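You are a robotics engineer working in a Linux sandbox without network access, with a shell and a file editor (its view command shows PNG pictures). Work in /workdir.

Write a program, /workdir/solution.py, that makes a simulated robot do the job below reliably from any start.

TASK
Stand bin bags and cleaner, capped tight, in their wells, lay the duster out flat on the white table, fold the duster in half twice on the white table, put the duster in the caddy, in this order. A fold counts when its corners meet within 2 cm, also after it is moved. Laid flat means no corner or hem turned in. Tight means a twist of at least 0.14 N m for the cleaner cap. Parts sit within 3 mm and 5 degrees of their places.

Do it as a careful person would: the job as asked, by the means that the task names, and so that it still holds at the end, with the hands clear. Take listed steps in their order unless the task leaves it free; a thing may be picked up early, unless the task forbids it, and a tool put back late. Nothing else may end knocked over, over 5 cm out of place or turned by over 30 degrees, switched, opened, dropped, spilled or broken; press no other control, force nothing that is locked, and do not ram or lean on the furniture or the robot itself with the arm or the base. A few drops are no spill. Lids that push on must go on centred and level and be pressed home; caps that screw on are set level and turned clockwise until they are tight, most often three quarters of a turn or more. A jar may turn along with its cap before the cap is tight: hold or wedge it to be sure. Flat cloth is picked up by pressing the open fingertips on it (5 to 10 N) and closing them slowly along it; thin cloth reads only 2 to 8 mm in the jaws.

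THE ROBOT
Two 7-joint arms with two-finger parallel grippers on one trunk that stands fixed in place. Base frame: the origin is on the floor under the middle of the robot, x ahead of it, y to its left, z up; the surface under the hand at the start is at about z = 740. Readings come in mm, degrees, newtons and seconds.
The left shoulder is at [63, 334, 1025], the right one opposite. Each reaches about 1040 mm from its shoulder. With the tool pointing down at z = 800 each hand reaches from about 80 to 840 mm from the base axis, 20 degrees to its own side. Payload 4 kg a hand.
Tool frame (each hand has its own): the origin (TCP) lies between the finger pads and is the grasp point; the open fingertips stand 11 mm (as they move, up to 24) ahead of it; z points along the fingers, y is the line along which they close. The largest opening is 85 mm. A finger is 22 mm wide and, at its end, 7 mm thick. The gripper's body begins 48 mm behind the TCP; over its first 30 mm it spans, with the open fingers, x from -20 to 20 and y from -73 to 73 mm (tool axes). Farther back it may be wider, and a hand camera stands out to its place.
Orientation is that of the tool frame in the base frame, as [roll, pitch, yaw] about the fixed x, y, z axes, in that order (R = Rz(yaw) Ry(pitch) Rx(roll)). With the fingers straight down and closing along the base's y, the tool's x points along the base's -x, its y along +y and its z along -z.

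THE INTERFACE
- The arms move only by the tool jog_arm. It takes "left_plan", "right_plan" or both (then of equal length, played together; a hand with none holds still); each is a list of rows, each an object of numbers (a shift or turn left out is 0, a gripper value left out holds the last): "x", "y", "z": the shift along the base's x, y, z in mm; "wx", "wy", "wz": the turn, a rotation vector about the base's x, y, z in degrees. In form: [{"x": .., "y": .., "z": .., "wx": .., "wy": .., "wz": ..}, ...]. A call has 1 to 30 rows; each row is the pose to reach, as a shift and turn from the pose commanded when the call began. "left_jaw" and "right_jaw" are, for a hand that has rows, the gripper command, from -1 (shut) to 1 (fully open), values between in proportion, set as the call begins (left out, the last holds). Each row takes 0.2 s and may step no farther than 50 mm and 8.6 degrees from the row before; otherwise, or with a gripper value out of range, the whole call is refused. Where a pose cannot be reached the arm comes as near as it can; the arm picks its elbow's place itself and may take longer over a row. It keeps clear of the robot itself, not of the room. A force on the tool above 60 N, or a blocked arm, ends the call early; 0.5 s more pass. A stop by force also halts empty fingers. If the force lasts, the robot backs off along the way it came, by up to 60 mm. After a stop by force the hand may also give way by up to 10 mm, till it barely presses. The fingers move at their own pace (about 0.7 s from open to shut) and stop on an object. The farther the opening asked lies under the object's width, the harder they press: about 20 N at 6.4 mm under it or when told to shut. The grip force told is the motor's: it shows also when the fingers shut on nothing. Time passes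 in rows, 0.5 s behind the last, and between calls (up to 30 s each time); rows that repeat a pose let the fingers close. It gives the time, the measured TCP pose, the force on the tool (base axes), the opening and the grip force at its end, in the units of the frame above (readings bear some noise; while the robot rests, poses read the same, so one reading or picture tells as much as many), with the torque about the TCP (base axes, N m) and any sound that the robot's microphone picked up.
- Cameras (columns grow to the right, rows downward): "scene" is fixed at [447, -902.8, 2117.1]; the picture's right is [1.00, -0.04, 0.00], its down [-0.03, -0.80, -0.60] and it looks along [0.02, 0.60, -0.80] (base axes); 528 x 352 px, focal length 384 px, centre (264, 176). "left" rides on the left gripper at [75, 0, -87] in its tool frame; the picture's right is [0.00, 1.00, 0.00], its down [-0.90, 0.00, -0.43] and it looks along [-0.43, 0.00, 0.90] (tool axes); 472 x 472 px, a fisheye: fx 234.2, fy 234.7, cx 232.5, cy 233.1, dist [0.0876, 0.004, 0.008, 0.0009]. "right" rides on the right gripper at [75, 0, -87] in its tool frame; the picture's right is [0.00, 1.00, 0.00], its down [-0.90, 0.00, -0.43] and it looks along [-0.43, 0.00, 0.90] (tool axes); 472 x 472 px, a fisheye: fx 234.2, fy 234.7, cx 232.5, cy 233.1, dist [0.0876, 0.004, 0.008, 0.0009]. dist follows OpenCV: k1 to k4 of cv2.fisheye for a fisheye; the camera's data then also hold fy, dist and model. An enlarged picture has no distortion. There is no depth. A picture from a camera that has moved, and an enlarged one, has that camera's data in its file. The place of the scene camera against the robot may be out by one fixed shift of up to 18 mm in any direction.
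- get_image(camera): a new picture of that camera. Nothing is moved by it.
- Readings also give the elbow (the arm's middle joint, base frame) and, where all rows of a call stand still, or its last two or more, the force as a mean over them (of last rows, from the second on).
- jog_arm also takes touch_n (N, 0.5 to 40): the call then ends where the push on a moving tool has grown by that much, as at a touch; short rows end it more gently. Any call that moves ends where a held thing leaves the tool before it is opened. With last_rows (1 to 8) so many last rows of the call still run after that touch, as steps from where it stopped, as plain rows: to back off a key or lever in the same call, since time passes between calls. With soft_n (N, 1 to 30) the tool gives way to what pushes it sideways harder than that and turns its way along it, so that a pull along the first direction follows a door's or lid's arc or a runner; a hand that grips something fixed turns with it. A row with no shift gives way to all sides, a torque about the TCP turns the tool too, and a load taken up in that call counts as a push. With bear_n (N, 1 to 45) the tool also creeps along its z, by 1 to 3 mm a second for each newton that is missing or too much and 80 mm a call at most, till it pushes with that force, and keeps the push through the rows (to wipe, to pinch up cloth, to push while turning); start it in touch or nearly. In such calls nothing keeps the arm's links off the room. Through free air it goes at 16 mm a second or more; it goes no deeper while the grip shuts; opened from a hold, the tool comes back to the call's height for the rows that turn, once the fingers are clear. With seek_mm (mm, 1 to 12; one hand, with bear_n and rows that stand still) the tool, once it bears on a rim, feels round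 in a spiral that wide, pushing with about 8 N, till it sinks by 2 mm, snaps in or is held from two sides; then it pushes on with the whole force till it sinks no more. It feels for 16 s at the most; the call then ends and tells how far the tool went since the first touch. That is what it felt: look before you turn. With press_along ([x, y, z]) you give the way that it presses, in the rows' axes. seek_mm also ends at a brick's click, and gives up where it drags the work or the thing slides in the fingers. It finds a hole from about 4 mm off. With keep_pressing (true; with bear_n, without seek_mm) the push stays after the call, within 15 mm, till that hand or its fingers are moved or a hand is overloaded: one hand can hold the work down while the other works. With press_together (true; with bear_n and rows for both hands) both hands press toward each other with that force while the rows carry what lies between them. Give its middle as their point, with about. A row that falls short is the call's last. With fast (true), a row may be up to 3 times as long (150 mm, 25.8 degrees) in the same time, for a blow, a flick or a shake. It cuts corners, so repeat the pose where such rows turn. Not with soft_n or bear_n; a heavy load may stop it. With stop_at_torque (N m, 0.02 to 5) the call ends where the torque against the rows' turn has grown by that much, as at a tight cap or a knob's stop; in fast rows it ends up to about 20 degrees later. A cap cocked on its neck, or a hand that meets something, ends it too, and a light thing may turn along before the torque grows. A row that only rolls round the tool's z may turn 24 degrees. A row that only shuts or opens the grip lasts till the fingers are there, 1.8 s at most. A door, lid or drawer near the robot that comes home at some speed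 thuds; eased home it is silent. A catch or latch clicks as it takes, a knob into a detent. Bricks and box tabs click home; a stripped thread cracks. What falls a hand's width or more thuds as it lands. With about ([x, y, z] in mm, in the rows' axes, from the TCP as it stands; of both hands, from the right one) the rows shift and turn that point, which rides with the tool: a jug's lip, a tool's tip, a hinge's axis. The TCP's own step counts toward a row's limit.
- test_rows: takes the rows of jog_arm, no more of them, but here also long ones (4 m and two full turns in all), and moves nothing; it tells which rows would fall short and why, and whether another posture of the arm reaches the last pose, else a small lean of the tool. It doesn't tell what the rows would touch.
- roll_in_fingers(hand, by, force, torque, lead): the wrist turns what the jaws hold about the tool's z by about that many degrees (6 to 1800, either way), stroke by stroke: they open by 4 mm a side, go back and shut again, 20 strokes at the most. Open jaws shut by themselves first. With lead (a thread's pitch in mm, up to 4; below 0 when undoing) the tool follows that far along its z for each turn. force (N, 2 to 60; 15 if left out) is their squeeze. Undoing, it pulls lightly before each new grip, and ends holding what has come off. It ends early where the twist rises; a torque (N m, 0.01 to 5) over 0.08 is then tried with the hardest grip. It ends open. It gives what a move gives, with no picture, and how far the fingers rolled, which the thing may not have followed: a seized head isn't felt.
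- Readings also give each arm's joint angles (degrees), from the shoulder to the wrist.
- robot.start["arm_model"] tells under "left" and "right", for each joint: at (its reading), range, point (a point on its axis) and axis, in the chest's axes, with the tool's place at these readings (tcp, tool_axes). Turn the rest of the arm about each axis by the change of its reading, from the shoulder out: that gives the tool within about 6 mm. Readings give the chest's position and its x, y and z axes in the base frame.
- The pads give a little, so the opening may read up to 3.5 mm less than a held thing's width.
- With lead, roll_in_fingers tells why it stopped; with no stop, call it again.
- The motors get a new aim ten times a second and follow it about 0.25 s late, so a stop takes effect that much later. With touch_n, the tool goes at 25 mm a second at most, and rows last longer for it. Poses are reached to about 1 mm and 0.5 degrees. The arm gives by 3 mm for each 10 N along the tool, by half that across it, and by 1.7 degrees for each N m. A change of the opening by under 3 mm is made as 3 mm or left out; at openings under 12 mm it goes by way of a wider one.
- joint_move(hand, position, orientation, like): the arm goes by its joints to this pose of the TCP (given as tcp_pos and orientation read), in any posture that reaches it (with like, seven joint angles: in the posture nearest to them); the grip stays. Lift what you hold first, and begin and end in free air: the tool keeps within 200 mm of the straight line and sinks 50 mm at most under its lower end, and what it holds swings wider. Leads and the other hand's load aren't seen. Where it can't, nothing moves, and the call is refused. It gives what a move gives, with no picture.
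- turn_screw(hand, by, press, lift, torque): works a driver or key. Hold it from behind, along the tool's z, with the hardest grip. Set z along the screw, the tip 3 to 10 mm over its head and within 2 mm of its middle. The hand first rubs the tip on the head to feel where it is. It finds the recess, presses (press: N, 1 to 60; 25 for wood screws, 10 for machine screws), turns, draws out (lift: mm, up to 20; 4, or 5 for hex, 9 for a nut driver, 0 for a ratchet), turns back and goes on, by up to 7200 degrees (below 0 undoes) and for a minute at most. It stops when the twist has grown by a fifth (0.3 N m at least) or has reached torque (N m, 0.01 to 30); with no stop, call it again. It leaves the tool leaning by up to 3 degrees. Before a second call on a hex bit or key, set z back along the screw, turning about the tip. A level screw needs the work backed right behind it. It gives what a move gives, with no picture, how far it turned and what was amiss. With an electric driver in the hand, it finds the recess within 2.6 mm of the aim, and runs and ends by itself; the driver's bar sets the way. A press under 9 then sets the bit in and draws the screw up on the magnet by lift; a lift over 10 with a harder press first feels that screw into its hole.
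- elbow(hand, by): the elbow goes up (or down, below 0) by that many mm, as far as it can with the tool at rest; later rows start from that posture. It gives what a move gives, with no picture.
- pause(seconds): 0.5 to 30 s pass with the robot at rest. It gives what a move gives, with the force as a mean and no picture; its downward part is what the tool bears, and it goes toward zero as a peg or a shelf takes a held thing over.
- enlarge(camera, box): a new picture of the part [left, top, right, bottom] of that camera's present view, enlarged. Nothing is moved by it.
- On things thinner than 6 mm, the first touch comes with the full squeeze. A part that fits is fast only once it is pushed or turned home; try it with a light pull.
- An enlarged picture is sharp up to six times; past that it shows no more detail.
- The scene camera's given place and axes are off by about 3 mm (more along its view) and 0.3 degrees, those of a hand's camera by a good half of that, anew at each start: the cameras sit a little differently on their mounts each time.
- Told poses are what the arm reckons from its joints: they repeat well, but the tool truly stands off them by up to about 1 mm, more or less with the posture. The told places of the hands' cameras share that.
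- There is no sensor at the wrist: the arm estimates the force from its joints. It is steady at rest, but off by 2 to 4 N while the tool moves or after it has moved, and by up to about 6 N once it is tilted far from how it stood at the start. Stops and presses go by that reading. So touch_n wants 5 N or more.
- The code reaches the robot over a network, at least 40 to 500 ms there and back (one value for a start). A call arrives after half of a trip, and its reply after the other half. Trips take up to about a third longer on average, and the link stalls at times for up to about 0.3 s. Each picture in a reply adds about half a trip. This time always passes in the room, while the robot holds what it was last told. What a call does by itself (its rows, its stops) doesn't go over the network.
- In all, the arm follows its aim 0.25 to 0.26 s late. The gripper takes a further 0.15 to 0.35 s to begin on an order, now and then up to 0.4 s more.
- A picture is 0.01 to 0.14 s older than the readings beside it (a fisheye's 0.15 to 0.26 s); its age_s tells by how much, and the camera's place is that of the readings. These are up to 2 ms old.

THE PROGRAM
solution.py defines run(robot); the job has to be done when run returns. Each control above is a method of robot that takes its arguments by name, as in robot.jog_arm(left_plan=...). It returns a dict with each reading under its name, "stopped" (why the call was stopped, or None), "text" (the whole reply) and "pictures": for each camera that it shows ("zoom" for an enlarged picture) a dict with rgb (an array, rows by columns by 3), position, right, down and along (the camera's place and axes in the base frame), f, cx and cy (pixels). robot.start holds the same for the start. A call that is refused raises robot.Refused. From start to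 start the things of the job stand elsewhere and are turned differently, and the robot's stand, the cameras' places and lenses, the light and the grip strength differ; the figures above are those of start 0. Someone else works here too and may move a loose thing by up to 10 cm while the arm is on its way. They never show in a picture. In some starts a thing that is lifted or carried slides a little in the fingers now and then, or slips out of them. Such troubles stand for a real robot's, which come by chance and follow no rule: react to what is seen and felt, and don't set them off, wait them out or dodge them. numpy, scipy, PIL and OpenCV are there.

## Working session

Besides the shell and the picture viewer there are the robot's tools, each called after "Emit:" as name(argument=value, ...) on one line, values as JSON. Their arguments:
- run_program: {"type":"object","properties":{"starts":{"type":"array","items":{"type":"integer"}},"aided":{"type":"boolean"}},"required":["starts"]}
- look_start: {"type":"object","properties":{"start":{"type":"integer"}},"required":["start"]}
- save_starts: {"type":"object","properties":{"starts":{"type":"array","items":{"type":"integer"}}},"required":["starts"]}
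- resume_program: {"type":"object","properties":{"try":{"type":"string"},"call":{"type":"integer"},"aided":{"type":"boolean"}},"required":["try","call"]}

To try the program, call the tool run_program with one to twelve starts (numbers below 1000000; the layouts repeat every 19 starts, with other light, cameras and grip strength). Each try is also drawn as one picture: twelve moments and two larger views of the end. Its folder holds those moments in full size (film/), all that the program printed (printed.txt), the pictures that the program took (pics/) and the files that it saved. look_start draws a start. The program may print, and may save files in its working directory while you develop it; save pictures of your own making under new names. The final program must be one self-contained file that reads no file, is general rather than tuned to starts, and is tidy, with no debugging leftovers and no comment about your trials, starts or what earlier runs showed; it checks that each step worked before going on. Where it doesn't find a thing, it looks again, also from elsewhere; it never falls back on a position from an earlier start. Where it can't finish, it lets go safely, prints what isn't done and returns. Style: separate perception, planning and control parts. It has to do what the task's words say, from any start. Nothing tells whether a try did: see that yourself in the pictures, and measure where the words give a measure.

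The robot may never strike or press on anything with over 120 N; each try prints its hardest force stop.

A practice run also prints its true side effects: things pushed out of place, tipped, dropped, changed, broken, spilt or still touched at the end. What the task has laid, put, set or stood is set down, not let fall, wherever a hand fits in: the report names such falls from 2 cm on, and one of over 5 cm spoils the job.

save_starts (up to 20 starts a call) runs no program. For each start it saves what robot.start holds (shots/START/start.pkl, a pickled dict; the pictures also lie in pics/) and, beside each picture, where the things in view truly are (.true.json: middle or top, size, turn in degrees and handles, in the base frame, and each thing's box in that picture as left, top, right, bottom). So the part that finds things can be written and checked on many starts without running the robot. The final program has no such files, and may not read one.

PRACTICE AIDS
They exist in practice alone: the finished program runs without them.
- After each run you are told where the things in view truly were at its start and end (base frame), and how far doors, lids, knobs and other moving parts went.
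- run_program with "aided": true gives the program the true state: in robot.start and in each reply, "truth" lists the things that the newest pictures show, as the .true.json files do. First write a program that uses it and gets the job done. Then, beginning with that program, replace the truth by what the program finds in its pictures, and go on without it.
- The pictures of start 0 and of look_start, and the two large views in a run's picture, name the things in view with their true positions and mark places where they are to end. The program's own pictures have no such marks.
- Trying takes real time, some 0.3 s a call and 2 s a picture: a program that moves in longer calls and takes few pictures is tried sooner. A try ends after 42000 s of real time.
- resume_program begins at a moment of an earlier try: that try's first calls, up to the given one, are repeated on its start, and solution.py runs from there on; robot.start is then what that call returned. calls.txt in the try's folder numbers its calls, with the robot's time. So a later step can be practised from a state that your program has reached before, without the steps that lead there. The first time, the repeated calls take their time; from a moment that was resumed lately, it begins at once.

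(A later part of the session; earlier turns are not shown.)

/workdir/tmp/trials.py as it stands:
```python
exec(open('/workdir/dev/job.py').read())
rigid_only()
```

View /workdir/tmp/a.png

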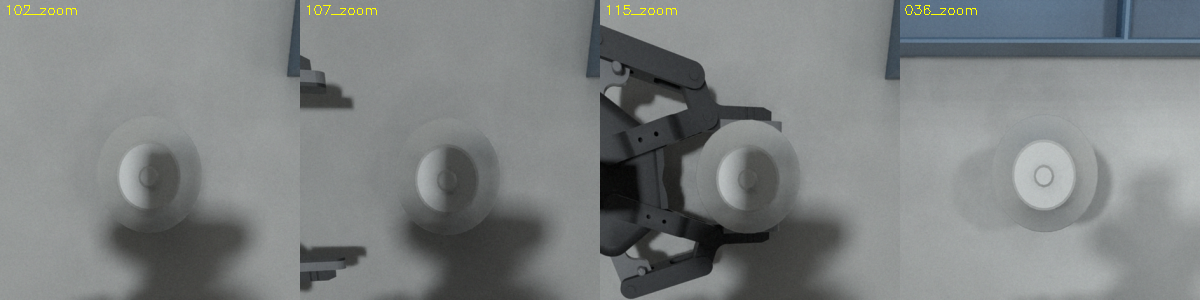

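```bash
cd /workdir && for d in runs/089_*; do echo "== $d $(tail -1 $d/calls.txt | cut -c1-30)"; grep -vE "^Done" $d/printed.txt | cut -c1-140; done; cat dev/batch2.py
```

```text
== runs/089_start100 661 1110.2 s joint_move
Trouble: the duster is not between the fingers.
The duster's corners meet within about 12 mm after the first fold.
The duster's corners meet within about 17 mm after the second fold.
The duster's corners meet within about 16 mm in the caddy.
== runs/089_start101 850 1628.8 s joint_move
The duster's corners meet within about 11 mm after the first fold.
The duster's corners meet within about 11 mm after the second fold.
The duster's corners meet within about 11 mm in the caddy.
== runs/089_start102 433 767.7 s joint_move
The duster's corners meet within about 7 mm after the first fold.
The duster's corners meet within about 12 mm after the second fold.
The duster's corners meet within about 17 mm in the caddy.
== runs/089_start103 1442 2501.8 s joint_move
The duster's corners meet within about 15 mm after the first fold.
The duster's corners meet within about 12 mm after the second fold.
Trouble: the duster's corners lie about 22 mm apart in the caddy.
The duster's corners meet within about 7 mm after the first fold.
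Trouble: the duster's corners lie about 20 mm apart after the second fold.
The duster's corners meet within about 13 mm after the first fold.
The duster's corners meet within about 8 mm after the second fold.
The duster's corners meet within about 18 mm in the caddy.
== runs/089_start104 1437 3061.0 s joint_move
The duster's corners meet within about 10 mm after the first fold.
The duster's corners meet within about 10 mm after the second fold.
Trouble: the duster's corners lie about 18 mm apart in the caddy.
The duster's corners meet within about 9 mm after the first fold.
Trouble: the duster's corners lie about 22 mm apart after the second fold.
The duster's corners meet within about 10 mm after the first fold.
The duster's corners meet within about 11 mm after the second fold.
The duster's corners meet within about 10 mm in the caddy.
== runs/089_start105 412 807.4 s joint_move
The duster's corners meet within about 11 mm after the first fold.
The duster's corners meet within about 4 mm after the second fold.
The duster's corners meet within about 9 mm in the caddy.
== runs/089_start106 167 287.5 s joint_move
Trouble: the bin bag roll is not seen upright in the small well.
Trouble: the bin bag roll was not found on the table.
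Stopped, since the bin bag roll was not found on the table. Not done: stand the bin bags in their well; cap the cleaner tight; stand the cle
== runs/089_start107 634 1117.8 s joint_move
The duster's corners meet within about 12 mm after the first fold.
The duster's corners meet within about 11 mm after the second fold.
The duster's corners meet within about 8 mm in the caddy.
== runs/089_start108 509 855.3 s joint_move
Trouble: the fingers did not close on the cleaner cap.
The duster's corners meet within about 14 mm after the first fold.
The duster's corners meet within about 16 mm after the second fold.
The duster's corners meet within about 16 mm in the caddy.
== runs/089_start109 1028 1953.8 s joint_move
Trouble: the duster is not between the fingers.
Trouble: the hands did not get over the duster.
The duster's corners meet within about 11 mm after the first fold.
Trouble: the duster's corners lie about 21 mm apart after the second fold.
Trouble: the hands did not get over the duster.
Trouble: the duster does not lie flat after smoothing.
The duster's corners meet within about 10 mm after the first fold.
The duster's corners meet within about 17 mm after the second fold.
The duster's corners meet within about 17 mm in the caddy.
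== runs/089_start110 402 711.5 s joint_move
The duster's corners meet within about 14 mm after the first fold.
The duster's corners meet within about 14 mm after the second fold.
The duster's corners meet within about 18 mm in the caddy.
== runs/089_start111 996 1921.2 s joint_move
Trouble: the bin bag roll is not between the fingers.
Trouble: the fingers did not close on the fallen bin bag roll.
Trouble: the bin bag roll is not between the fingers.
Trouble: the bin bag roll is not between the fingers.
Trouble: the hands did not get over the duster.
Trouble: the hands did not get over the duster.
Trouble: the hands did not get over the duster.
Trouble: the hands did not get over the duster.
Trouble: the hands did not get over the duster.
The duster's corners meet within about 7 mm after the first fold.
The duster's corners meet within about 7 mm after the second fold.
The duster's corners meet within about 12 mm in the caddy.
import sys,glob,re
for d in sorted(glob.glob(f'/workdir/runs/{sys.argv[1]}_*')):
    L=[l for l in open(d+'/log.txt').read().split('\n') if l.startswith('[')]
    out=d[-7:]+' '
    for l in L:
        b=l.split('] ',1)[1]
        if 'RAISED' in b: continue
        if b.startswith('_spread'): out+='s'
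        elif b.startswith('_trail'): out+='t'
        elif b.startswith('_fetch'): out+='f'
        elif b.startswith('smooth'): out+=' a%s b%s'%re.search(r'a (\S+) b (\S+)',b).groups(); first=True
        elif b.startswith('clamp (0'): out+=' CLAMP!'
        elif b.startswith('inspect'): last=re.sub(r',z-?\d+| c[14] \[.*|\(0,0,z\d+\) |left |right |spread ','',b.split('|| ')[1])
        elif 'about' in b:
            out+=f" | {last} ~{re.search(r'about (.*?) mm',b).group(1)}"+(' X\n        ' if 'Trouble' in b or 'Stopped' in b else '')
        elif b.startswith(('Trouble','Stopped','Traceback','REFUSED')): out+=f' [{l.split()[0][1:]} {b[9:70]}] '
        elif b.startswith('END'): out+=' END '+l.split('] ')[0].split()[2]
    print(out)
```

```bash
cd /workdir && printf "exec(open('/workdir/dev/job.py').read())\nwhole(4)\n" > tmp/trials.py
```

```text
(no output)
```

Emit:
run_program(starts=[1119,1120,1121,1122,1123,1124,1125,1127,1129,1130,1135,1137], aided=true)

```text
start 1119: the program ran to its end; ended at 2621 s after 1472 calls; force stops 0; side effects: none; picture: runs/091_start1119/film.png
truly, at the start (base frame, mm): cleaner bottle middle [335.0, -302.0, 810.0], turned 12.0 degrees; bin bag roll middle [339.0, -447.0, 800.0], turned 56.0 degrees; cleaner cap middle [339.0, -373.0, 750.0], turned -52.0 degrees; duster middle [461.0, 337.0, 761.0], its own corners [[360.0, 269.0, 757.0], [476.0, 253.0, 748.0], [480.0, 304.0, 792.0], [456.0, 489.0, 743.0]], 31% lying open; white table top [540.0, 40.0, 740.0], turned -90.0 degrees; caddy top [520.0, -230.0, 744.0], turned -90.0 degrees; caddy middle [520.0, -270.0, 762.0], turned -90.0 degrees
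truly, at the end (base frame, mm): cleaner bottle middle [570.0, -382.0, 814.0], turned -127.0 degrees; bin bag roll middle [466.0, -382.0, 804.0], turned -4.0 degrees; cleaner cap middle [570.0, -382.0, 881.0], turned -159.0 degrees; duster middle [523.0, -231.0, 760.0], its own corners [[466.0, -164.0, 765.0], [465.0, -164.0, 747.0], [469.0, -150.0, 747.0], [464.0, -155.0, 757.0]], 26% lying open; white table top [540.0, 40.0, 740.0], turned -90.0 degrees; caddy top [520.0, -230.0, 744.0], turned -90.0 degrees; caddy middle [520.0, -270.0, 762.0], turned -90.0 degrees; order thirteen bag middle [660.0, -700.0, 868.0], turned -87.0 degrees; rag middle [470.0, -729.0, 752.0], its own corners [[425.0, -664.0, 743.0], [420.0, -675.0, 749.0], [398.0, -680.0, 743.0], [412.0, -669.0, 758.0]], 31% lying open
truly, parts that move: door lever turns from 0 (shut) to 40 (open) degrees: -0 at the start, -0 to -0 on the way, -0 at the end

start 1120: the program ran to its end; ended at 2510 s after 1423 calls; force stops 0; side effects: none; picture: runs/091_start1120/film.png
truly, at the start (base frame, mm): cleaner bottle middle [392.0, -294.0, 810.0], turned 120.0 degrees; bin bag roll middle [402.0, -70.0, 800.0], turned -179.0 degrees; cleaner cap middle [363.0, -468.0, 750.0], turned -158.0 degrees; duster middle [605.0, 330.0, 758.0], its own corners [[485.0, 289.0, 763.0], [594.0, 242.0, 748.0], [757.0, 300.0, 753.0], [633.0, 481.0, 743.0]], 39% lying open; white table top [590.0, 40.0, 740.0], turned -90.0 degrees; caddy top [570.0, -230.0, 744.0], turned -90.0 degrees; caddy middle [570.0, -270.0, 762.0], turned -90.0 degrees
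truly, at the end (base frame, mm): cleaner bottle middle [621.0, -382.0, 814.0], turned -18.0 degrees; bin bag roll middle [516.0, -382.0, 804.0], turned 63.0 degrees; cleaner cap middle [621.0, -382.0, 881.0], turned 92.0 degrees; duster middle [576.0, -232.0, 760.0], its own corners [[508.0, -166.0, 748.0], [505.0, -158.0, 757.0], [510.0, -157.0, 762.0], [506.0, -176.0, 767.0]], 27% lying open; white table top [590.0, 40.0, 740.0], turned -90.0 degrees; caddy top [570.0, -230.0, 744.0], turned -90.0 degrees; caddy middle [570.0, -270.0, 762.0], turned -90.0 degrees

start 1121: the program ran to its end; ended at 994 s after 561 calls; force stops 0; side effects: none; picture: runs/091_start1121/film.png
truly, at the start (base frame, mm): cleaner bottle middle [416.0, -391.0, 810.0], turned 164.0 degrees; bin bag roll middle [462.0, -21.0, 800.0], turned -177.0 degrees; cleaner cap middle [428.0, -115.0, 750.0], turned 123.0 degrees; duster middle [631.0, 435.0, 761.0], its own corners [[515.0, 393.0, 761.0], [624.0, 345.0, 748.0], [640.0, 396.0, 794.0], [670.0, 582.0, 743.0]], 31% lying open; white table top [640.0, 90.0, 740.0], turned -90.0 degrees; caddy top [620.0, -180.0, 744.0], turned -90.0 degrees; caddy middle [620.0, -220.0, 762.0], turned -90.0 degrees
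truly, at the end (base frame, mm): cleaner bottle middle [670.0, -332.0, 814.0], turned 23.0 degrees; bin bag roll middle [564.0, -332.0, 804.0], turned 48.0 degrees; cleaner cap middle [670.0, -332.0, 881.0], turned -48.0 degrees; duster middle [616.0, -184.0, 760.0], its own corners [[561.0, -117.0, 767.0], [560.0, -113.0, 747.0], [562.0, -101.0, 750.0], [558.0, -111.0, 761.0]], 26% lying open; white table top [640.0, 90.0, 740.0], turned -90.0 degrees; caddy top [620.0, -180.0, 744.0], turned -90.0 degrees; caddy middle [620.0, -220.0, 762.0], turned -90.0 degrees; rag middle [570.0, -679.0, 752.0], its own corners [[525.0, -614.0, 743.0], [520.0, -626.0, 749.0], [498.0, -631.0, 743.0], [512.0, -619.0, 758.0]], 31% lying open

start 1122: the program ran to its end; ended at 905 s after 505 calls; force stops 0; side effects: none; picture: runs/091_start1122/film.png
truly, at the start (base frame, mm): cleaner bottle middle [336.0, -506.0, 810.0], turned 162.0 degrees; bin bag roll middle [316.0, -121.0, 800.0], turned 118.0 degrees; cleaner cap middle [328.0, -226.0, 750.0], turned -66.0 degrees; duster middle [457.0, 269.0, 761.0], its own corners [[342.0, 227.0, 769.0], [453.0, 182.0, 748.0], [472.0, 230.0, 788.0], [485.0, 421.0, 743.0]], 31% lying open; white table top [540.0, -60.0, 740.0], turned -90.0 degrees; caddy top [520.0, -330.0, 744.0], turned -90.0 degrees; caddy middle [520.0, -370.0, 762.0], turned -90.0 degrees
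truly, at the end (base frame, mm): cleaner bottle middle [570.0, -482.0, 814.0], turned 40.0 degrees; bin bag roll middle [466.0, -482.0, 804.0], turned -17.0 degrees; cleaner cap middle [570.0, -482.0, 881.0], turned 159.0 degrees; duster middle [524.0, -330.0, 760.0], its own corners [[466.0, -254.0, 769.0], [463.0, -268.0, 778.0], [468.0, -252.0, 747.0], [459.0, -248.0, 751.0]], 28% lying open; white table top [540.0, -60.0, 740.0], turned -90.0 degrees; caddy top [520.0, -330.0, 744.0], turned -90.0 degrees; caddy middle [520.0, -370.0, 762.0], turned -90.0 degrees

start 1123: the program ran to its end; ended at 3257 s after 1790 calls; force stops 0; side effects: none; picture: runs/091_start1123/film.png
truly, at the start (base frame, mm): cleaner bottle middle [352.0, -329.0, 810.0], turned -67.0 degrees; bin bag roll middle [315.0, -453.0, 800.0], turned 58.0 degrees; cleaner cap middle [359.0, -180.0, 750.0], turned 40.0 degrees; duster middle [439.0, 294.0, 760.0], its own corners [[356.0, 382.0, 752.0], [387.0, 206.0, 746.0], [419.0, 232.0, 792.0], [533.0, 408.0, 743.0]], 34% lying open; white table top [540.0, 40.0, 740.0], turned -90.0 degrees; caddy top [520.0, -230.0, 744.0], turned -90.0 degrees; caddy middle [520.0, -270.0, 762.0], turned -90.0 degrees
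truly, at the end (base frame, mm): cleaner bottle middle [571.0, -382.0, 814.0], turned 158.0 degrees; bin bag roll middle [465.0, -382.0, 804.0], turned -1.0 degrees; cleaner cap middle [571.0, -382.0, 881.0], turned -96.0 degrees; duster middle [493.0, 547.0, 741.0], its own corners [[569.0, 413.0, 743.0], [568.0, 401.0, 756.0], [557.0, 662.0, 706.0], [548.0, 649.0, 683.0]], 47% lying open; white table top [540.0, 40.0, 740.0], turned -90.0 degrees; caddy top [520.0, -230.0, 744.0], turned -90.0 degrees; caddy middle [520.0, -270.0, 762.0], turned -90.0 degrees; order thirteen bag middle [660.0, -700.0, 868.0], turned -87.0 degrees; rag middle [470.0, -729.0, 752.0], its own corners [[425.0, -664.0, 743.0], [420.0, -676.0, 749.0], [398.0, -681.0, 743.0], [412.0, -669.0, 758.0]], 31% lying open
truly, parts that move: door lever turns from 0 (shut) to 40 (open) degrees: -0 at the start, -0 to -0 on the way, -0 at the end

start 1124: the program ran to its end; ended at 3142 s after 1765 calls; force stops 0; side effects: none; picture: runs/091_start1124/film.png
truly, at the start (base frame, mm): cleaner bottle middle [306.0, -490.0, 810.0], turned -30.0 degrees; bin bag roll middle [300.0, -104.0, 800.0], turned 133.0 degrees; cleaner cap middle [272.0, -233.0, 750.0], turned 137.0 degrees; duster middle [369.0, 335.0, 761.0], its own corners [[269.0, 266.0, 758.0], [385.0, 249.0, 749.0], [390.0, 304.0, 790.0], [366.0, 487.0, 743.0]], 32% lying open; white table top [490.0, 40.0, 740.0], turned -90.0 degrees; caddy top [470.0, -230.0, 744.0], turned -90.0 degrees; caddy middle [470.0, -270.0, 762.0], turned -90.0 degrees
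truly, at the end (base frame, mm): cleaner bottle middle [521.0, -382.0, 814.0], turned -166.0 degrees; bin bag roll middle [415.0, -383.0, 804.0], turned -2.0 degrees; cleaner cap middle [521.0, -382.0, 881.0], turned -30.0 degrees; duster middle [470.0, -233.0, 759.0], its own corners [[405.0, -159.0, 756.0], [405.0, -158.0, 762.0], [404.0, -169.0, 767.0], [402.0, -171.0, 748.0]], 26% lying open; white table top [490.0, 40.0, 740.0], turned -90.0 degrees; caddy top [470.0, -230.0, 744.0], turned -90.0 degrees; caddy middle [470.0, -270.0, 762.0], turned -90.0 degrees; order thirteen bag middle [610.0, -700.0, 868.0], turned -87.0 degrees; rag middle [420.0, -729.0, 752.0], its own corners [[375.0, -664.0, 743.0], [370.0, -675.0, 749.0], [348.0, -680.0, 743.0], [362.0, -669.0, 758.0]], 31% lying open

start 1125: the program ran to its end; ended at 1758 s after 863 calls; force stops 0; side effects: none; picture: runs/091_start1125/film.png
truly, at the start (base frame, mm): cleaner bottle middle [441.0, -301.0, 810.0], turned -83.0 degrees; bin bag roll middle [455.0, -72.0, 800.0], turned -163.0 degrees; cleaner cap middle [479.0, -210.0, 750.0], turned 174.0 degrees; duster middle [691.0, 376.0, 760.0], its own corners [[586.0, 439.0, 751.0], [661.0, 276.0, 745.0], [685.0, 309.0, 791.0], [766.0, 504.0, 743.0]], 33% lying open; white table top [690.0, 40.0, 740.0], turned -90.0 degrees; caddy top [670.0, -230.0, 744.0], turned -90.0 degrees; caddy middle [670.0, -270.0, 762.0], turned -90.0 degrees
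truly, at the end (base frame, mm): cleaner bottle middle [721.0, -382.0, 814.0], turned 156.0 degrees; bin bag roll middle [616.0, -382.0, 804.0], turned 78.0 degrees; cleaner cap middle [721.0, -382.0, 881.0], turned 39.0 degrees; duster middle [670.0, -232.0, 760.0], its own corners [[604.0, -156.0, 764.0], [605.0, -156.0, 751.0], [611.0, -162.0, 747.0], [602.0, -169.0, 770.0]], 27% lying open; white table top [690.0, 40.0, 740.0], turned -90.0 degrees; caddy top [670.0, -230.0, 744.0], turned -90.0 degrees; caddy middle [670.0, -270.0, 762.0], turned -90.0 degrees
truly, parts that move: door lever turns from 0 (shut) to 40 (open) degrees: -0 at the start, -0 to -0 on the way, -0 at the end

start 1127: the program ran to its end; ended at 2481 s after 1381 calls; force stops 0; side effects: none; picture: runs/091_start1127/film.png
truly, at the start (base frame, mm): cleaner bottle middle [465.0, -279.0, 810.0], turned -141.0 degrees; bin bag roll middle [503.0, -60.0, 800.0], turned 11.0 degrees; cleaner cap middle [613.0, -504.0, 750.0], turned 117.0 degrees; duster middle [602.0, 275.0, 761.0], its own corners [[485.0, 328.0, 746.0], [567.0, 188.0, 746.0], [575.0, 216.0, 805.0], [674.0, 410.0, 745.0]], 32% lying open; white table top [690.0, 40.0, 740.0], turned -90.0 degrees; caddy top [670.0, -230.0, 744.0], turned -90.0 degrees; caddy middle [670.0, -270.0, 762.0], turned -90.0 degrees
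truly, at the end (base frame, mm): cleaner bottle middle [720.0, -383.0, 814.0], turned 90.0 degrees; bin bag roll middle [616.0, -383.0, 804.0], turned -109.0 degrees; cleaner cap middle [720.0, -383.0, 881.0], turned 49.0 degrees; duster middle [514.0, 443.0, 754.0], its own corners [[581.0, 379.0, 745.0], [583.0, 375.0, 752.0], [581.0, 364.0, 759.0], [586.0, 383.0, 765.0]], 27% lying open; white table top [690.0, 40.0, 740.0], turned -90.0 degrees; caddy top [670.0, -230.0, 744.0], turned -90.0 degrees; caddy middle [670.0, -270.0, 762.0], turned -90.0 degrees

start 1129: the program ran to its end; ended at 1572 s after 838 calls; force stops 0; side effects: none; picture: runs/091_start1129/film.png
truly, at the start (base frame, mm): cleaner bottle middle [283.0, -24.0, 810.0], turned -94.0 degrees; bin bag roll middle [290.0, -178.0, 800.0], turned 156.0 degrees; cleaner cap middle [294.0, -351.0, 750.0], turned 98.0 degrees; duster middle [404.0, 339.0, 761.0], its own corners [[302.0, 273.0, 759.0], [417.0, 252.0, 749.0], [422.0, 303.0, 792.0], [407.0, 491.0, 743.0]], 31% lying open; white table top [490.0, 40.0, 740.0], turned -90.0 degrees; caddy top [470.0, -230.0, 744.0], turned -90.0 degrees; caddy middle [470.0, -270.0, 762.0], turned -90.0 degrees
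truly, at the end (base frame, mm): cleaner bottle middle [520.0, -381.0, 814.0], turned 126.0 degrees; bin bag roll middle [416.0, -382.0, 804.0], turned 36.0 degrees; cleaner cap middle [520.0, -381.0, 881.0], turned -57.0 degrees; duster middle [471.0, -229.0, 760.0], its own corners [[405.0, -152.0, 756.0], [405.0, -166.0, 766.0], [408.0, -168.0, 771.0], [397.0, -173.0, 747.0]], 26% lying open; white table top [490.0, 40.0, 740.0], turned -90.0 degrees; caddy top [470.0, -230.0, 744.0], turned -90.0 degrees; caddy middle [470.0, -270.0, 762.0], turned -90.0 degrees; order thirteen bag middle [610.0, -700.0, 868.0], turned -87.0 degrees; rag middle [420.0, -729.0, 752.0], its own corners [[375.0, -664.0, 743.0], [370.0, -675.0, 749.0], [348.0, -680.0, 743.0], [362.0, -669.0, 758.0]], 31% lying open
truly, parts that move: door lever turns from 0 (shut) to 40 (open) degrees: -0 at the start, -0 to -0 on the way, -0 at the end

start 1130: the program ran to its end; ended at 2279 s after 1246 calls; force stops 0; side effects: none; picture: runs/091_start1130/film.png
truly, at the start (base frame, mm): cleaner bottle middle [403.0, -579.0, 810.0], turned 79.0 degrees; bin bag roll middle [461.0, -120.0, 800.0], turned 59.0 degrees; cleaner cap middle [396.0, -468.0, 750.0], turned 100.0 degrees; duster middle [528.0, 334.0, 760.0], its own corners [[417.0, 393.0, 757.0], [498.0, 238.0, 746.0], [514.0, 267.0, 793.0], [601.0, 467.0, 743.0]], 33% lying open; white table top [590.0, -60.0, 740.0], turned -90.0 degrees; caddy top [570.0, -330.0, 744.0], turned -90.0 degrees; rag middle [521.0, -829.0, 752.0], its own corners [[475.0, -764.0, 743.0], [470.0, -775.0, 749.0], [448.0, -780.0, 743.0], [463.0, -769.0, 758.0]], 31% lying open; order thirteen bag middle [710.0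, -800.0, 868.0], turned -87.0 degrees
truly, at the end (base frame, mm): cleaner bottle middle [621.0, -481.0, 814.0], turned -40.0 degrees; bin bag roll middle [516.0, -482.0, 804.0], turned -61.0 degrees; cleaner cap middle [621.0, -481.0, 881.0], turned -51.0 degrees; duster middle [498.0, 343.0, 753.0], its own corners [[563.0, 272.0, 743.0], [568.0, 272.0, 755.0], [563.0, 268.0, 762.0], [571.0, 284.0, 761.0]], 27% lying open; white table top [590.0, -60.0, 740.0], turned -90.0 degrees; caddy top [570.0, -330.0, 744.0], turned -90.0 degrees; caddy middle [570.0, -370.0, 762.0], turned -90.0 degrees

start 1135: the program ran to its end; ended at 1777 s after 1011 calls; force stops 0; side effects: none; picture: runs/091_start1135/film.png
truly, at the start (base frame, mm): cleaner bottle middle [392.0, -381.0, 810.0], turned 66.0 degrees; bin bag roll middle [424.0, -174.0, 800.0], turned -152.0 degrees; cleaner cap middle [429.0, -498.0, 750.0], turned -145.0 degrees; duster middle [524.0, 255.0, 761.0], its own corners [[417.0, 196.0, 764.0], [533.0, 168.0, 749.0], [546.0, 228.0, 775.0], [533.0, 406.0, 743.0]], 32% lying open; white table top [640.0, -10.0, 740.0], turned -90.0 degrees; caddy top [620.0, -280.0, 744.0], turned -90.0 degrees; caddy middle [620.0, -320.0, 762.0], turned -90.0 degrees
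truly, at the end (base frame, mm): cleaner bottle middle [671.0, -432.0, 814.0], turned -57.0 degrees; bin bag roll middle [565.0, -433.0, 804.0], turned 88.0 degrees; cleaner cap middle [671.0, -432.0, 881.0], turned 101.0 degrees; duster middle [623.0, -281.0, 761.0], its own corners [[565.0, -202.0, 753.0], [564.0, -213.0, 763.0], [562.0, -221.0, 769.0], [567.0, -216.0, 747.0]], 24% lying open; white table top [640.0, -10.0, 740.0], turned -90.0 degrees; caddy top [620.0, -280.0, 744.0], turned -90.0 degrees; caddy middle [620.0, -320.0, 762.0], turned -90.0 degrees

start 1137: the program ran to its end; ended at 2912 s after 1527 calls; force stops 0; side effects: none; picture: runs/091_start1137/film.png
truly, at the start (base frame, mm): cleaner bottle middle [455.0, -404.0, 810.0], turned 114.0 degrees; bin bag roll middle [440.0, -482.0, 800.0], turned -100.0 degrees; cleaner cap middle [469.0, -298.0, 750.0], turned 47.0 degrees; duster middle [671.0, 268.0, 761.0], its own corners [[555.0, 311.0, 751.0], [660.0, 168.0, 745.0], [661.0, 194.0, 791.0], [730.0, 407.0, 743.0]], 32% lying open; white table top [690.0, -10.0, 740.0], turned -90.0 degrees; caddy top [670.0, -280.0, 744.0], turned -90.0 degrees; caddy middle [670.0, -320.0, 762.0], turned -90.0 degrees
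truly, at the end (base frame, mm): cleaner bottle middle [721.0, -431.0, 814.0], turned -6.0 degrees; bin bag roll middle [616.0, -432.0, 804.0], turned -116.0 degrees; cleaner cap middle [721.0, -431.0, 881.0], turned -76.0 degrees; duster middle [674.0, -286.0, 759.0], its own corners [[615.0, -206.0, 763.0], [610.0, -223.0, 769.0], [615.0, -212.0, 747.0], [611.0, -207.0, 752.0]], 28% lying open; white table top [690.0, -10.0, 740.0], turned -90.0 degrees; caddy top [670.0, -280.0, 744.0], turned -90.0 degrees; caddy middle [670.0, -320.0, 762.0], turned -90.0 degrees
```

```bash
cd /workdir && python3 dev/batch2.py 091
```

```text
art1119 tss a15 b24 | (-2,-8) (-5,-6) ~9 | (-3,-7) (-5,-14) (-1,-12) 15 top 43 ~16 | (1,4) (6,9) (-3,-2) 14 top 42 ~17 X
        ftttttttttsss a25 b20 | (9,-13) (0,-12) ~15 | (1,-12) (-1,-11) (-8,-12) 14 top 41 ~22 X
        tttsssts a17 b15 | (-5,-4) (-1,3) ~7 | (0,-1) (-10,-14) 17 top 35 ~19 X
        tttttss a19 b24 | (8,-12) (1,-14) ~14 | (0,-14) (1,-11) (-6,-11) 14 top 35 ~16 | (4,14) (-1,9) (1,0) 15 top 42 ~12 END r=4801
art1120 ttsss a17 b28 | (3,-10) (2,-11) ~10 CLAMP! | (3,-10) (-7,-25) (-8,-19) 26 top 38 ~21 X
        tttttsss a17 b21 | (-7,-6) (-5,-4) ~10 | (-3,-5) (-11,-26) (0,-16) 28 top 38 ~28 X
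        ttssss a22 b23 | (-2,-9) (-4,-6) ~9 | (-4,-7) (-3,-22) (4,-16) 22 top 37 ~24 X
        tssstssssss a19 b24 | (10,-7) (2,-6) ~6 | (3,-5) (0,-9) (-1,4) 13 top 34 ~14 | (-3,8) (2,9) (-2,-10) 19 top 46 ~21 X
         [1423 since enough. Not done: lay the duster out, fold it twice and]  END r=4673
art1121  [162 the capped cleaner is not between the fingers.] ttttss a18 b23 | (6,-11) (2,-12) ~13 | (2,-11) (2,-6) (-4,-5) 11 top 36 ~10 | (2,12) (-2,2) (1,-4) 16 top 44 ~16 END r=1464
art1122 ttttss a20 b26 | (5,-3) (10,-4) ~4 | (10,-4) (5,-4) (2,10) 16 top 43 ~12 | (-9,4) (-2,-2) (-5,-16) 20 top 40 ~16 END r=1353
art1123 ttttss a19 b23 | (-7,-10) (2,-8) ~11 | (2,-9) (-4,-3) (3,1) 10 top 36 ~9 | (-2,10) (2,-3) (-5,-10) 20 top 44 ~20 X
        fttttttss [745 the hands did not get over the duster.]  [758 the hands did not get over the duster.]  [771 the hands did not get over the duster.]  [784 the hands did not get over the duster.]  [797 the hands did not get over the duster.] tsss a22 b23 | (-1,-6) (-5,-5) ~6 | (-5,-5) (-4,-3) (-6,8) 13 top 42 ~13 | (5,4) (5,3) (-2,-12) 17 top 43 ~19 X
        fttsss a20 b25 | (4,-9) (1,-8) ~9 | (2,-7) (-1,-5) (0,6) 13 top 41 ~15 | (-2,7) (6,5) (0,-12) 19 top 46 ~17 X
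        fttt [1447 the duster is not between the fingers.] tttttss a23 b23 | (10,-14) (-2,-12) ~15 CLAMP! [1790 the duster does not lie in 2 even layers.]  [1790 since enough. Not done: lay the duster out, fold it twice and]  END r=5720
art1124 ttttss a17 b24 | (-6,-5) (0,-6) ~13 | (-1,-6) (-6,-14) (6,5) 22 top 37 ~25 X
        ttttss a18 b25 | (3,-10) (-1,-12) ~11 | (-1,-13) (0,-15) (-2,-17) 17 top 34 ~22 X
        ttttttttsss a19 b23 | (1,-9) (-5,-4) ~7 [1077 oint_move it found no way there; nothing moved]  | (-6,-5) (-7,-13) (3,3) 19 top 35 ~22 X
        ttttttttttttttttss a19 b28 | (2,-6) (-4,-8) ~8 | (-3,-8) (-2,-12) (-2,-8) 12 top 32 ~14 | (3,12) (3,13) (2,2) 13 top 46 ~16 END r=5457
art1125 tttttttttttttt [601 the duster is not between the fingers.] ssss a21 b27 | (3,-7) (4,-7) ~7 | (5,-7) (2,-11) (0,-2) 11 top 37 ~14 | (-6,6) (-7,6) (-9,-7) 13 top 43 ~13 END r=2746
art1127 ttttttss a26 b21 | (3,-7) (3,-4) ~8 | (3,-4) (0,-10) (1,6) 16 top 40 ~18 X
        tssss a21 b23 | (3,-12) (-1,-10) ~11 | (-1,-11) (-4,-29) (-8,-26) 29 top 39 ~29 X
        ttsssstttsss a20 b26 | (3,-8) (3,-8) ~8 | (2,-7) (-1,-11) (3,6) 17 top 36 ~20 X
        tsssss a19 b18 | (3,-4) (2,-4) ~6 | (2,-4) (0,-15) (5,4) 20 top 37 ~22 X
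         [1381 since enough. Not done: lay the duster out, fold it twice and]  END r=4723
art1129 ttss a21 b22 | (-5,0) (8,0) ~3 | (9,0) (0,-9) (10,13) 24 top 35 ~26 X
        tttttttssss a21 b28 | (6,-13) (-6,-14) ~14 | (-5,-13) (-4,-6) (-8,-8) 14 top 34 ~8 | (8,21) (8,7) (11,5) 22 top 44 ~13 END r=2639
art1130 tss a18 b17 | (6,-7) (-3,-4) ~9 | (-1,-5) (-6,-9) (0,8) 18 top 36 ~20 X
        ttttttss a21 b19 | (-3,-2) (-4,-8) ~6 | (-2,-7) (-9,-14) (-1,3) 19 top 33 ~21 X
        tssss a23 b22 | (-8,-6) (-1,-8) ~11 | (-1,-7) (-15,-22) (-5,-10) 27 top 34 ~22 X
        tttst [1039 the duster is not between the fingers.] ttss a19 b26 | (-4,-1) (5,0) ~4 | (5,0) (0,-4) (8,12) 18 top 37 ~21 X
         [1246 since enough. Not done: lay the duster out, fold it twice and]  END r=4272
art1135  [77 the fingers did not close on the cleaner cap.] tttsss a24 b24 | (1,-5) (5,-6) ~6 | (6,-7) (4,-13) (7,5) 18 top 32 ~18 X
        ttssssssssstsss a15 b22 | (7,-6) (2,-9) ~14 | (2,-8) (-1,-5) (-5,-3) 9 top 36 ~7 | (-2,14) (-3,3) (-5,-5) 19 top 46 ~17 END r=3361
art1137 ttss a17 b20 | (-6,-2) (1,-3) ~8 | (1,-3) (-9,-17) (-2,-2) 19 top 35 ~18 X
        ttttssstttttss a23 b19 | (3,-6) (-1,-3) ~6 | (-1,-3) (-3,-9) (0,9) 18 top 33 ~19 X
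        tssssss a17 b17 | (7,-9) (-7,-8) ~14 | (-6,-9) (-6,-24) (-10,-20) 25 top 39 ~24 X
        tsssttttss a22 b29 | (2,-5) (3,-6) ~6 | (4,-6) (0,-7) (1,7) 14 top 36 ~16 | (-4,5) (0,6) (-5,-11) 18 top 41 ~19 X
         [1527 since enough. Not done: lay the duster out, fold it twice and]  END r=5631
```

```bash
cd /workdir && cat dev/trays.py dev/flips.py; python3 dev/trays.py 091 | cut -c1-260; python3 dev/flips.py 091 | cut -c1-260
```

```text
import sys,glob,re,json,numpy as np,math
def order(C):
    m=C[:,:2].mean(0); a=[math.degrees(math.atan2(*(c[:2]-m)[::-1])) for c in C]
    return [int(np.argmin([abs((x-t+180)%360-180) for x in a])) for t in (135,-135,-45,45)]
ALL=[]
for b in sys.argv[1:]:
  for d in sorted(glob.glob(f'/workdir/runs/{b}_*')):
    L=open(d+'/log.txt').read().split('\n'); hist=[]
    for i,l in enumerate(L):
        m=re.search(r'# (\[\[.*?\]\])',l)
        if m: C=np.array(json.loads(m.group(1)),float); hist.append(C)
        if 'FLAT' in l: o=order(C); ids=[o[1],o[2],o[3],o[0]]
        if re.search(r"\] clamp \([1-9][\d.]+, '\(0",l):
            seq=[hist[-5],hist[-2],hist[-1]]+[np.array(json.loads(re.search(r'# (\[\[.*?\]\])',k).group(1)),float) for k in L[i:i+14] if '# [[' in k]
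            k=[j for j,k in enumerate([k for k in L[i:i+14] if '# [[' in k]) if 'left_jaw=-0.15' in k][0]+3
            seq=np.array([c[ids] for c in seq[:3]+seq[k-1:k+3]]); rel=seq-seq[:,:1]; ALL.append(rel)
            print(d[-2:],re.search(r'\(([\d.]+)',l).group(1).rjust(4),' | '.join(' '.join(f'{c[0]:3.0f},{c[1]:3.0f}' for c in r[1:]) for r in rel[[0,2,3,4,6]]),'z',*(seq[-1,:,2]-744).astype(int),'d1',*(seq[-1,0,:2]-seq[4,0,:2]).astype(int))
A=np.array(ALL); D=np.diff(A,axis=1)
for n,dm,ds in zip(('half','clamp','carry','open','slip','up'),D.mean(0),D.std(0)): print(n,dm[1:,:2].round(1).tolist(),ds[1:,:2].round(1).tolist())
import sys,glob,re,json,numpy as np,math
def order(C):
    m=C[:,:2].mean(0); a=[math.degrees(math.atan2(*(c[:2]-m)[::-1])) for c in C]
    return [int(np.argmin([abs((x-t+180)%360-180) for x in a])) for t in (135,-135,-45,45)]
YS=[90,-60,40,40,40,-60,40,-60,40,-60,-60,-10,90,-60,-10,40,-10,40,40]
for b in sys.argv[1:]:
  for d in sorted(glob.glob(f'/workdir/runs/{b}_*')):
    no=int(d.split('start')[1]); edge=YS[no%19]+600
    L=open(d+'/log.txt').read().split('\n'); C=None; hist=[]
    for i,l in enumerate(L):
        m=re.search(r'# (\[\[.*?\]\])',l)
        if m: C=np.array(json.loads(m.group(1)),float); hist.append((i,C,l))
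        if 'FLAT' in l: o=order(C); ids=[o[1],o[2],o[3],o[0]]
        if re.search(r"\] clamp \([\d.]+, 'left",l):
            pre=hist[-5][1][ids]; cl=hist[-1][1][ids]
            nx=[(np.array(json.loads(re.search(r'# (\[\[.*?\]\])',k).group(1)),float)[ids],k) for k in L[i:i+10] if '# [[' in k]
            f=lambda C:f'{C[0,1]-C[1,1]:3.0f}{C[0,1]-C[2,1]:4.0f}{C[0,1]-C[3,1]:4.0f}'
            p=lambda l:json.loads(re.search(r'\|l n=\d+ p=(\[.*?\])',l).group(1))
            est=float(re.search(r'high=array\(\[ ?[\d.]+, +([\d.]+)',''.join(k for k in L if 'RIGID' in k)).group(1))
            fl=[k for k in L[:i] if 'inspect' in k][-1]; fl=[float(a) for a in re.findall(r'-?\d+\.',fl)[:4]]
            print(no,f'edge{est-edge:+.0f} seen {fl[1]-edge:.0f} pre c3 {pre[2,1]-edge:3.0f} z{pre[2,2]-740:3.0f} c4 {pre[3,1]-edge:3.0f} z{pre[3,2]-740:3.0f} | clamp',re.search(r'\(([\d.]+)',l).group(1),f'c3 {cl[2,1]-edge:3.0f} z{cl[2,2]-740:3.0f} c4 {cl[3,1]-edge:3.0f} z{cl[3,2]-740:3.0f} dc1 {cl[0,1]-pre[0,1]:2.0f} |',' |'.join(f(c) for c,_ in (nx[0],nx[1],nx[3])),'o',re.search(r' o=([\d.]+)',nx[0][1]).group(1))
19  9.2   0,  8   2, 14  -1, 10 |   0, 14   3, 21  -1, 18 |   5, 12   6, 18   2, 14 |   6,  5  12, 11   6,  4 |   1,  4   6,  9  -3, -2 z 3 9 18 21 d1 7 18
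19  9.2  -1, 14  -6, 12   1,  8 |   4, 14  -4, 16   3, 13 |   6, 11  -1, 13   6,  9 |   3, 14  -1,  9   5,  4 |   4, 14  -1,  9   1,  0 z 3 3 13 21 d1 2 10
20  9.2  -7,  4  -5,  9  -4, -5 |  -6, 10  -5, 14  -3,  2 |  -4,  9   0, 12  -2,  1 |  -2,  2   2,  4   2, -9 |  -3,  8   2,  9  -2,-10 z 4 13 18 23 d1 -1 13
21  9.2  -1, 12   0,  7   4,  4 |  -2, 14  -1, 11   4,  8 |   1, 13   3,  8   4,  4 |   0, 11   3,  4   6, -1 |   2, 12  -2,  2   1, -4 z 3 6 17 23 d1 0 10
22  9.3 -11,  3  -6,  3  -3,-11 | -11,  5  -7,  5  -5, -3 | -12,  3  -5,  3  -6, -4 | -10,  1  -1, -2   0,-18 |  -9,  4  -2, -2  -5,-16 z 3 7 25 34 d1 -2 14
23  9.5  -1,  9   4,  3  -2, -2 |  -1, 10   2,  6  -4,  3 |   1,  9   4,  3  -3,  0 |  -1,  8   3,  0  -4, -5 |  -2, 10   2, -3  -5,-10 z 4 10 16 20 d1 -3 12
23 10.0   6,  6   6,  7   8, -5 |   5,  8   5, 10   5,  2 |   7,  5  11,  7   5, -1 |   7,  6  11,  3   8,-15 |   5,  4   5,  3  -2,-12 z 6 12 28 35 d1 1 12
23  9.5  -4,  9  -2,  7  -3, -4 |  -3, 16   0, 15  -2,  6 |   2, 14   6, 13  -1,  3 |   1, 11   4,  9   0, -9 |  -2,  7   6,  5   0,-12 z 4 12 17 26 d1 -4 17
24  9.0   1,  9   0, 15   1,  8 |  -1, 12  -2, 19  -1, 12 |   4, 11   2, 16   2,  9 |   3,  8   1, 11   1,  2 |   3, 12   3, 13   2,  2 z 4 12 18 23 d1 -5 8
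25  9.7  -5,  8  -7, 10  -7,  1 |  -8, 10  -8, 13  -8,  9 |  -5, 10  -3, 12  -6,  7 |  -5,  7  -2,  5  -1, -6 |  -6,  6  -7,  6  -9, -7 z 3 7 20 26 d1 -2 11
29 10.1   5, 16   0,  9   4,  9 |   4, 18   2, 16   5, 16 |   7, 16   3, 11   8, 12 |   4, 17   6,  6  10,  7 |   8, 21   8,  7  11,  5 z 3 12 22 27 d1 -7 8
35  9.1  -2, 10  -3,  6   0,  1 |  -3, 16  -3, 16   0, 12 |   0, 15   3, 14   2,  9 |  -2, 14   1,  9   2,  4 |  -2, 14  -3,  3  -5, -5 z 3 9 19 25 d1 3 12
37  9.2  -5,  4  -1,  7  -3, -7 |  -5,  6   0, 11  -3,  1 |  -4,  4  -1,  7  -3, -2 |  -3,  2   2,  5  -1,-13 |  -4,  5   0,  6  -5,-11 z 3 8 19 25 d1 -1 11
half [[0.1, 0.6], [0.1, 1.7], [0.2, 1.8]] [[0.8, 1.8], [0.9, 1.7], [0.9, 1.6]]
clamp [[-0.2, 2.5], [-0.1, 3.2], [-0.6, 5.3]] [[1.5, 1.0], [1.5, 1.4], [1.5, 1.7]]
carry [[2.7, -1.6], [3.5, -2.8], [1.4, -2.9]] [[1.6, 0.8], [2.1, 1.0], [1.3, 1.0]]
open [[-0.5, -2.0], [1.0, -4.8], [2.0, -8.9]] [[1.6, 2.7], [2.4, 1.6], [2.3, 3.6]]
slip [[-0.5, 1.2], [-1.8, -0.5], [-4.2, -2.1]] [[2.2, 2.7], [2.9, 2.7], [3.5, 3.3]]
up [[0.0, 0.0], [0.0, 0.0], [0.0, 0.0]] [[0.0, 0.0], [0.0, 0.0], [0.0, 0.0]]
1119 edge+0 seen 27 pre c3  24 z  7 c4  29 z -9 | clamp 5.3 c3  24 z 21 c4  30 z  9 dc1  4 |   7  13  12 |  7  12  10 |  7  14  12 o 5.3
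1119 edge+0 seen 25 pre c3  17 z 10 c4  27 z -9 | clamp 6.4 c3  17 z 12 c4  30 z  0 dc1  3 |  13   6  12 | 12   7   8 | 12  11  12 o 4.8
1119 edge+0 seen 28 pre c3  27 z 11 c4  28 z -8 | clamp 5.3 c3  22 z 27 c4  31 z  6 dc1  3 |   1  13   4 |  1  14  -2 |  1  14   0 o 5.3
1119 edge+0 seen 25 pre c3  20 z  5 c4  32 z -3 | clamp 5.3 c3  20 z 15 c4  25 z 17 dc1  2 |  13  10  10 | 13  11  10 | 14  11  11 o 4.8
1120 edge+2 seen 27 pre c3  26 z  6 c4  35 z -6 | clamp 0 c3  29 z  5 c4  33 z-17 dc1  4 |  11-286-290 | 11-286-290 | 11-286-290 o 85.1
1120 edge+2 seen 28 pre c3  29 z  5 c4  33 z-17 | clamp 5.6 c3  30 z 17 c4  17 z-24 dc1  5 |  10  25  16 | 10  26  19 | 10  25  19 o 5.2
1120 edge+2 seen 27 pre c3  29 z  8 c4  24 z-19 | clamp 5.9 c3  22 z 36 c4  19 z-16 dc1  7 |   6  25  -3 |  6  27  15 |  5  26  16 o 5.2
1120 edge+2 seen 27 pre c3  28 z 10 c4  28 z-18 | clamp 5.6 c3  23 z 26 c4   5 z-23 dc1  3 |   7  21 -36 |  7  22   9 |  7  22  16 o 5.6
1120 edge+2 seen 29 pre c3  27 z  3 c4  35 z  0 | clamp 5.2 c3  23 z 15 c4  28 z 19 dc1  3 |   5   7   5 |  5   8  -5 |  5   9  -4 o 4.9
1121 edge+0 seen 26 pre c3  21 z  2 c4  32 z -5 | clamp 5.6 c3  20 z 14 c4  25 z 17 dc1  0 |  12   3   3 | 11   5   4 | 11   6   5 o 5.0
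1122 edge+2 seen 34 pre c3  30 z  4 c4  29 z-12 | clamp 5.1 c3  27 z 16 c4  31 z  4 dc1  3 |   4   0 -18 |  4   2 -12 |  4   4 -10 o 4.8
1123 edge+2 seen 29 pre c3  23 z 11 c4  33 z -1 | clamp 5.2 c3  14 z 31 c4  28 z 14 dc1  0 |   9   3   5 |  9   3   0 |  9   3  -1 o 4.8
1123 edge+2 seen 30 pre c3  25 z -4 c4  25 z-19 | clamp 5.2 c3  26 z  8 c4  29 z -2 dc1  1 |   5   0 -10 |  5   0 -11 |  5   3  -8 o 4.8
1123 edge+2 seen 29 pre c3  24 z  5 c4  31 z -8 | clamp 5.5 c3  23 z 12 c4  33 z  5 dc1  1 |   7   2  -6 |  8   3  -9 |  7   5  -6 o 4.8
1123 edge+2 seen 28 pre c3  24 z-10 c4   8 z-36 | clamp 0 c3  21 z-12 c4  16 z-36 dc1  2 |  12-270-265 | 12-270-265 | 12-270-265 o 84.8
1124 edge-4 seen 23 pre c3  21 z  6 c4  23 z -8 | clamp 4.7 c3  20 z 26 c4  28 z  4 dc1  5 |   6  15   9 |  7  10  -6 |  6  14  -5 o 4.7
1124 edge-4 seen 23 pre c3  19 z  9 c4  30 z  1 | clamp 5.1 c3  21 z 12 c4  32 z  9 dc1  4 |  13  15  15 | 13  15  17 | 13  15  17 o 4.7
1124 edge-4 seen 21 pre c3  18 z  6 c4  25 z -8 | clamp 5.1 c3  23 z  7 c4  31 z  3 dc1  6 |   4   7   8 |  5   7  -6 |  5  13  -3 o 4.7
1124 edge-4 seen 22 pre c3  20 z 11 c4  27 z  3 | clamp 5.1 c3  21 z 14 c4  29 z 11 dc1  4 |   8  12   9 |  8  13   8 |  8  12   8 o 4.7
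1125 edge+2 seen 27 pre c3  28 z  8 c4  30 z-12 | clamp 5.8 c3  25 z 14 c4  27 z  2 dc1  0 |   7  10  -4 |  7  11   2 |  7  11   2 o 4.7
1127 edge+2 seen 27 pre c3  27 z  8 c4  28 z-14 | clamp 5.5 c3  26 z 11 c4  35 z -1 dc1  3 |   4   7 -12 |  4   9  -8 |  4  10  -6 o 5.3
1127 edge+2 seen 27 pre c3  29 z -1 c4  36 z-18 | clamp 7.1 c3  33 z 12 c4  18 z-25 dc1  3 |  10  21 -28 | 10  25  -4 | 11  29  26 o 6.4
1127 edge+2 seen 28 pre c3  25 z -1 c4  31 z-12 | clamp 5.5 c3  28 z  6 c4  34 z  5 dc1  3 |   8   9  -3 |  7   7  -7 |  7  11  -6 o 5.3
1127 edge+2 seen 28 pre c3  28 z -1 c4  28 z-14 | clamp 5.5 c3  33 z  9 c4  36 z  5 dc1  4 |   4  12   2 |  4  11  -6 |  4  15  -4 o 5.3
1129 edge+2 seen 29 pre c3  31 z  9 c4  26 z-12 | clamp 5.6 c3  29 z 22 c4  27 z  5 dc1  3 |   1   9  -9 |  0   9 -14 |  0   9 -13 o 5.3
1129 edge+2 seen 27 pre c3  20 z  7 c4  33 z  0 | clamp 5.9 c3  21 z 12 c4  32 z 11 dc1  1 |  14   6   5 | 14   7   8 | 13   6   8 o 5.3
1130 edge+2 seen 28 pre c3  25 z  3 c4  32 z  1 | clamp 5.3 c3  26 z  6 c4  32 z  7 dc1  2 |   5   3  -1 |  5   4  -9 |  5   9  -8 o 4.8
1130 edge+2 seen 30 pre c3  28 z  7 c4  24 z-14 | clamp 5.5 c3  20 z 39 c4   6 z-20 dc1  3 |   7  15 -39 |  7  13  -4 |  7  14  -3 o 5.3
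1130 edge+2 seen 29 pre c3  27 z  4 c4  31 z-10 | clamp 5.5 c3  22 z 24 c4  34 z  8 dc1  5 |   7  17  14 |  7  21  10 |  7  22  10 o 5.3
1130 edge+2 seen 30 pre c3  29 z  3 c4  30 z -4 | clamp 5.3 c3  25 z 27 c4  28 z 11 dc1  1 |   0   3  -5 |  0   3 -12 |  0   4 -12 o 4.8
1135 edge+2 seen 30 pre c3  30 z 14 c4  31 z-10 | clamp 5.1 c3  31 z 16 c4  36 z  1 dc1  5 |   6  11  -6 |  7  13  -7 |  7  13  -5 o 4.8
1135 edge+2 seen 33 pre c3  26 z  7 c4  33 z  8 | clamp 5.1 c3  27 z 11 c4  31 z 15 dc1  4 |   8   3   5 |  8   5   3 |  8   5   3 o 4.8
1137 edge+0 seen 29 pre c3  29 z  9 c4  28 z-13 | clamp 5.2 c3  27 z 32 c4  35 z  9 dc1  4 |   3  16   7 |  3  16   2 |  3  17   2 o 4.9
1137 edge+0 seen 27 pre c3  25 z  5 c4  28 z-10 | clamp 5.2 c3  27 z  8 c4  33 z  1 dc1  3 |   3  -5  -7 |  3   6 -11 |  3   9  -9 o 4.9
1137 edge+0 seen 25 pre c3  24 z  5 c4  28 z-12 | clamp 6.8 c3  28 z 12 c4  26 z -9 dc1  9 |   9  20 -12 |  9  19   1 |  9  24  20 o 6.5
1137 edge+0 seen 27 pre c3  27 z 11 c4  30 z -5 | clamp 5.2 c3  24 z 17 c4  30 z  5 dc1  1 |   6   0  -8 |  6   5  -9 |  6   7  -7 o 4.9
```

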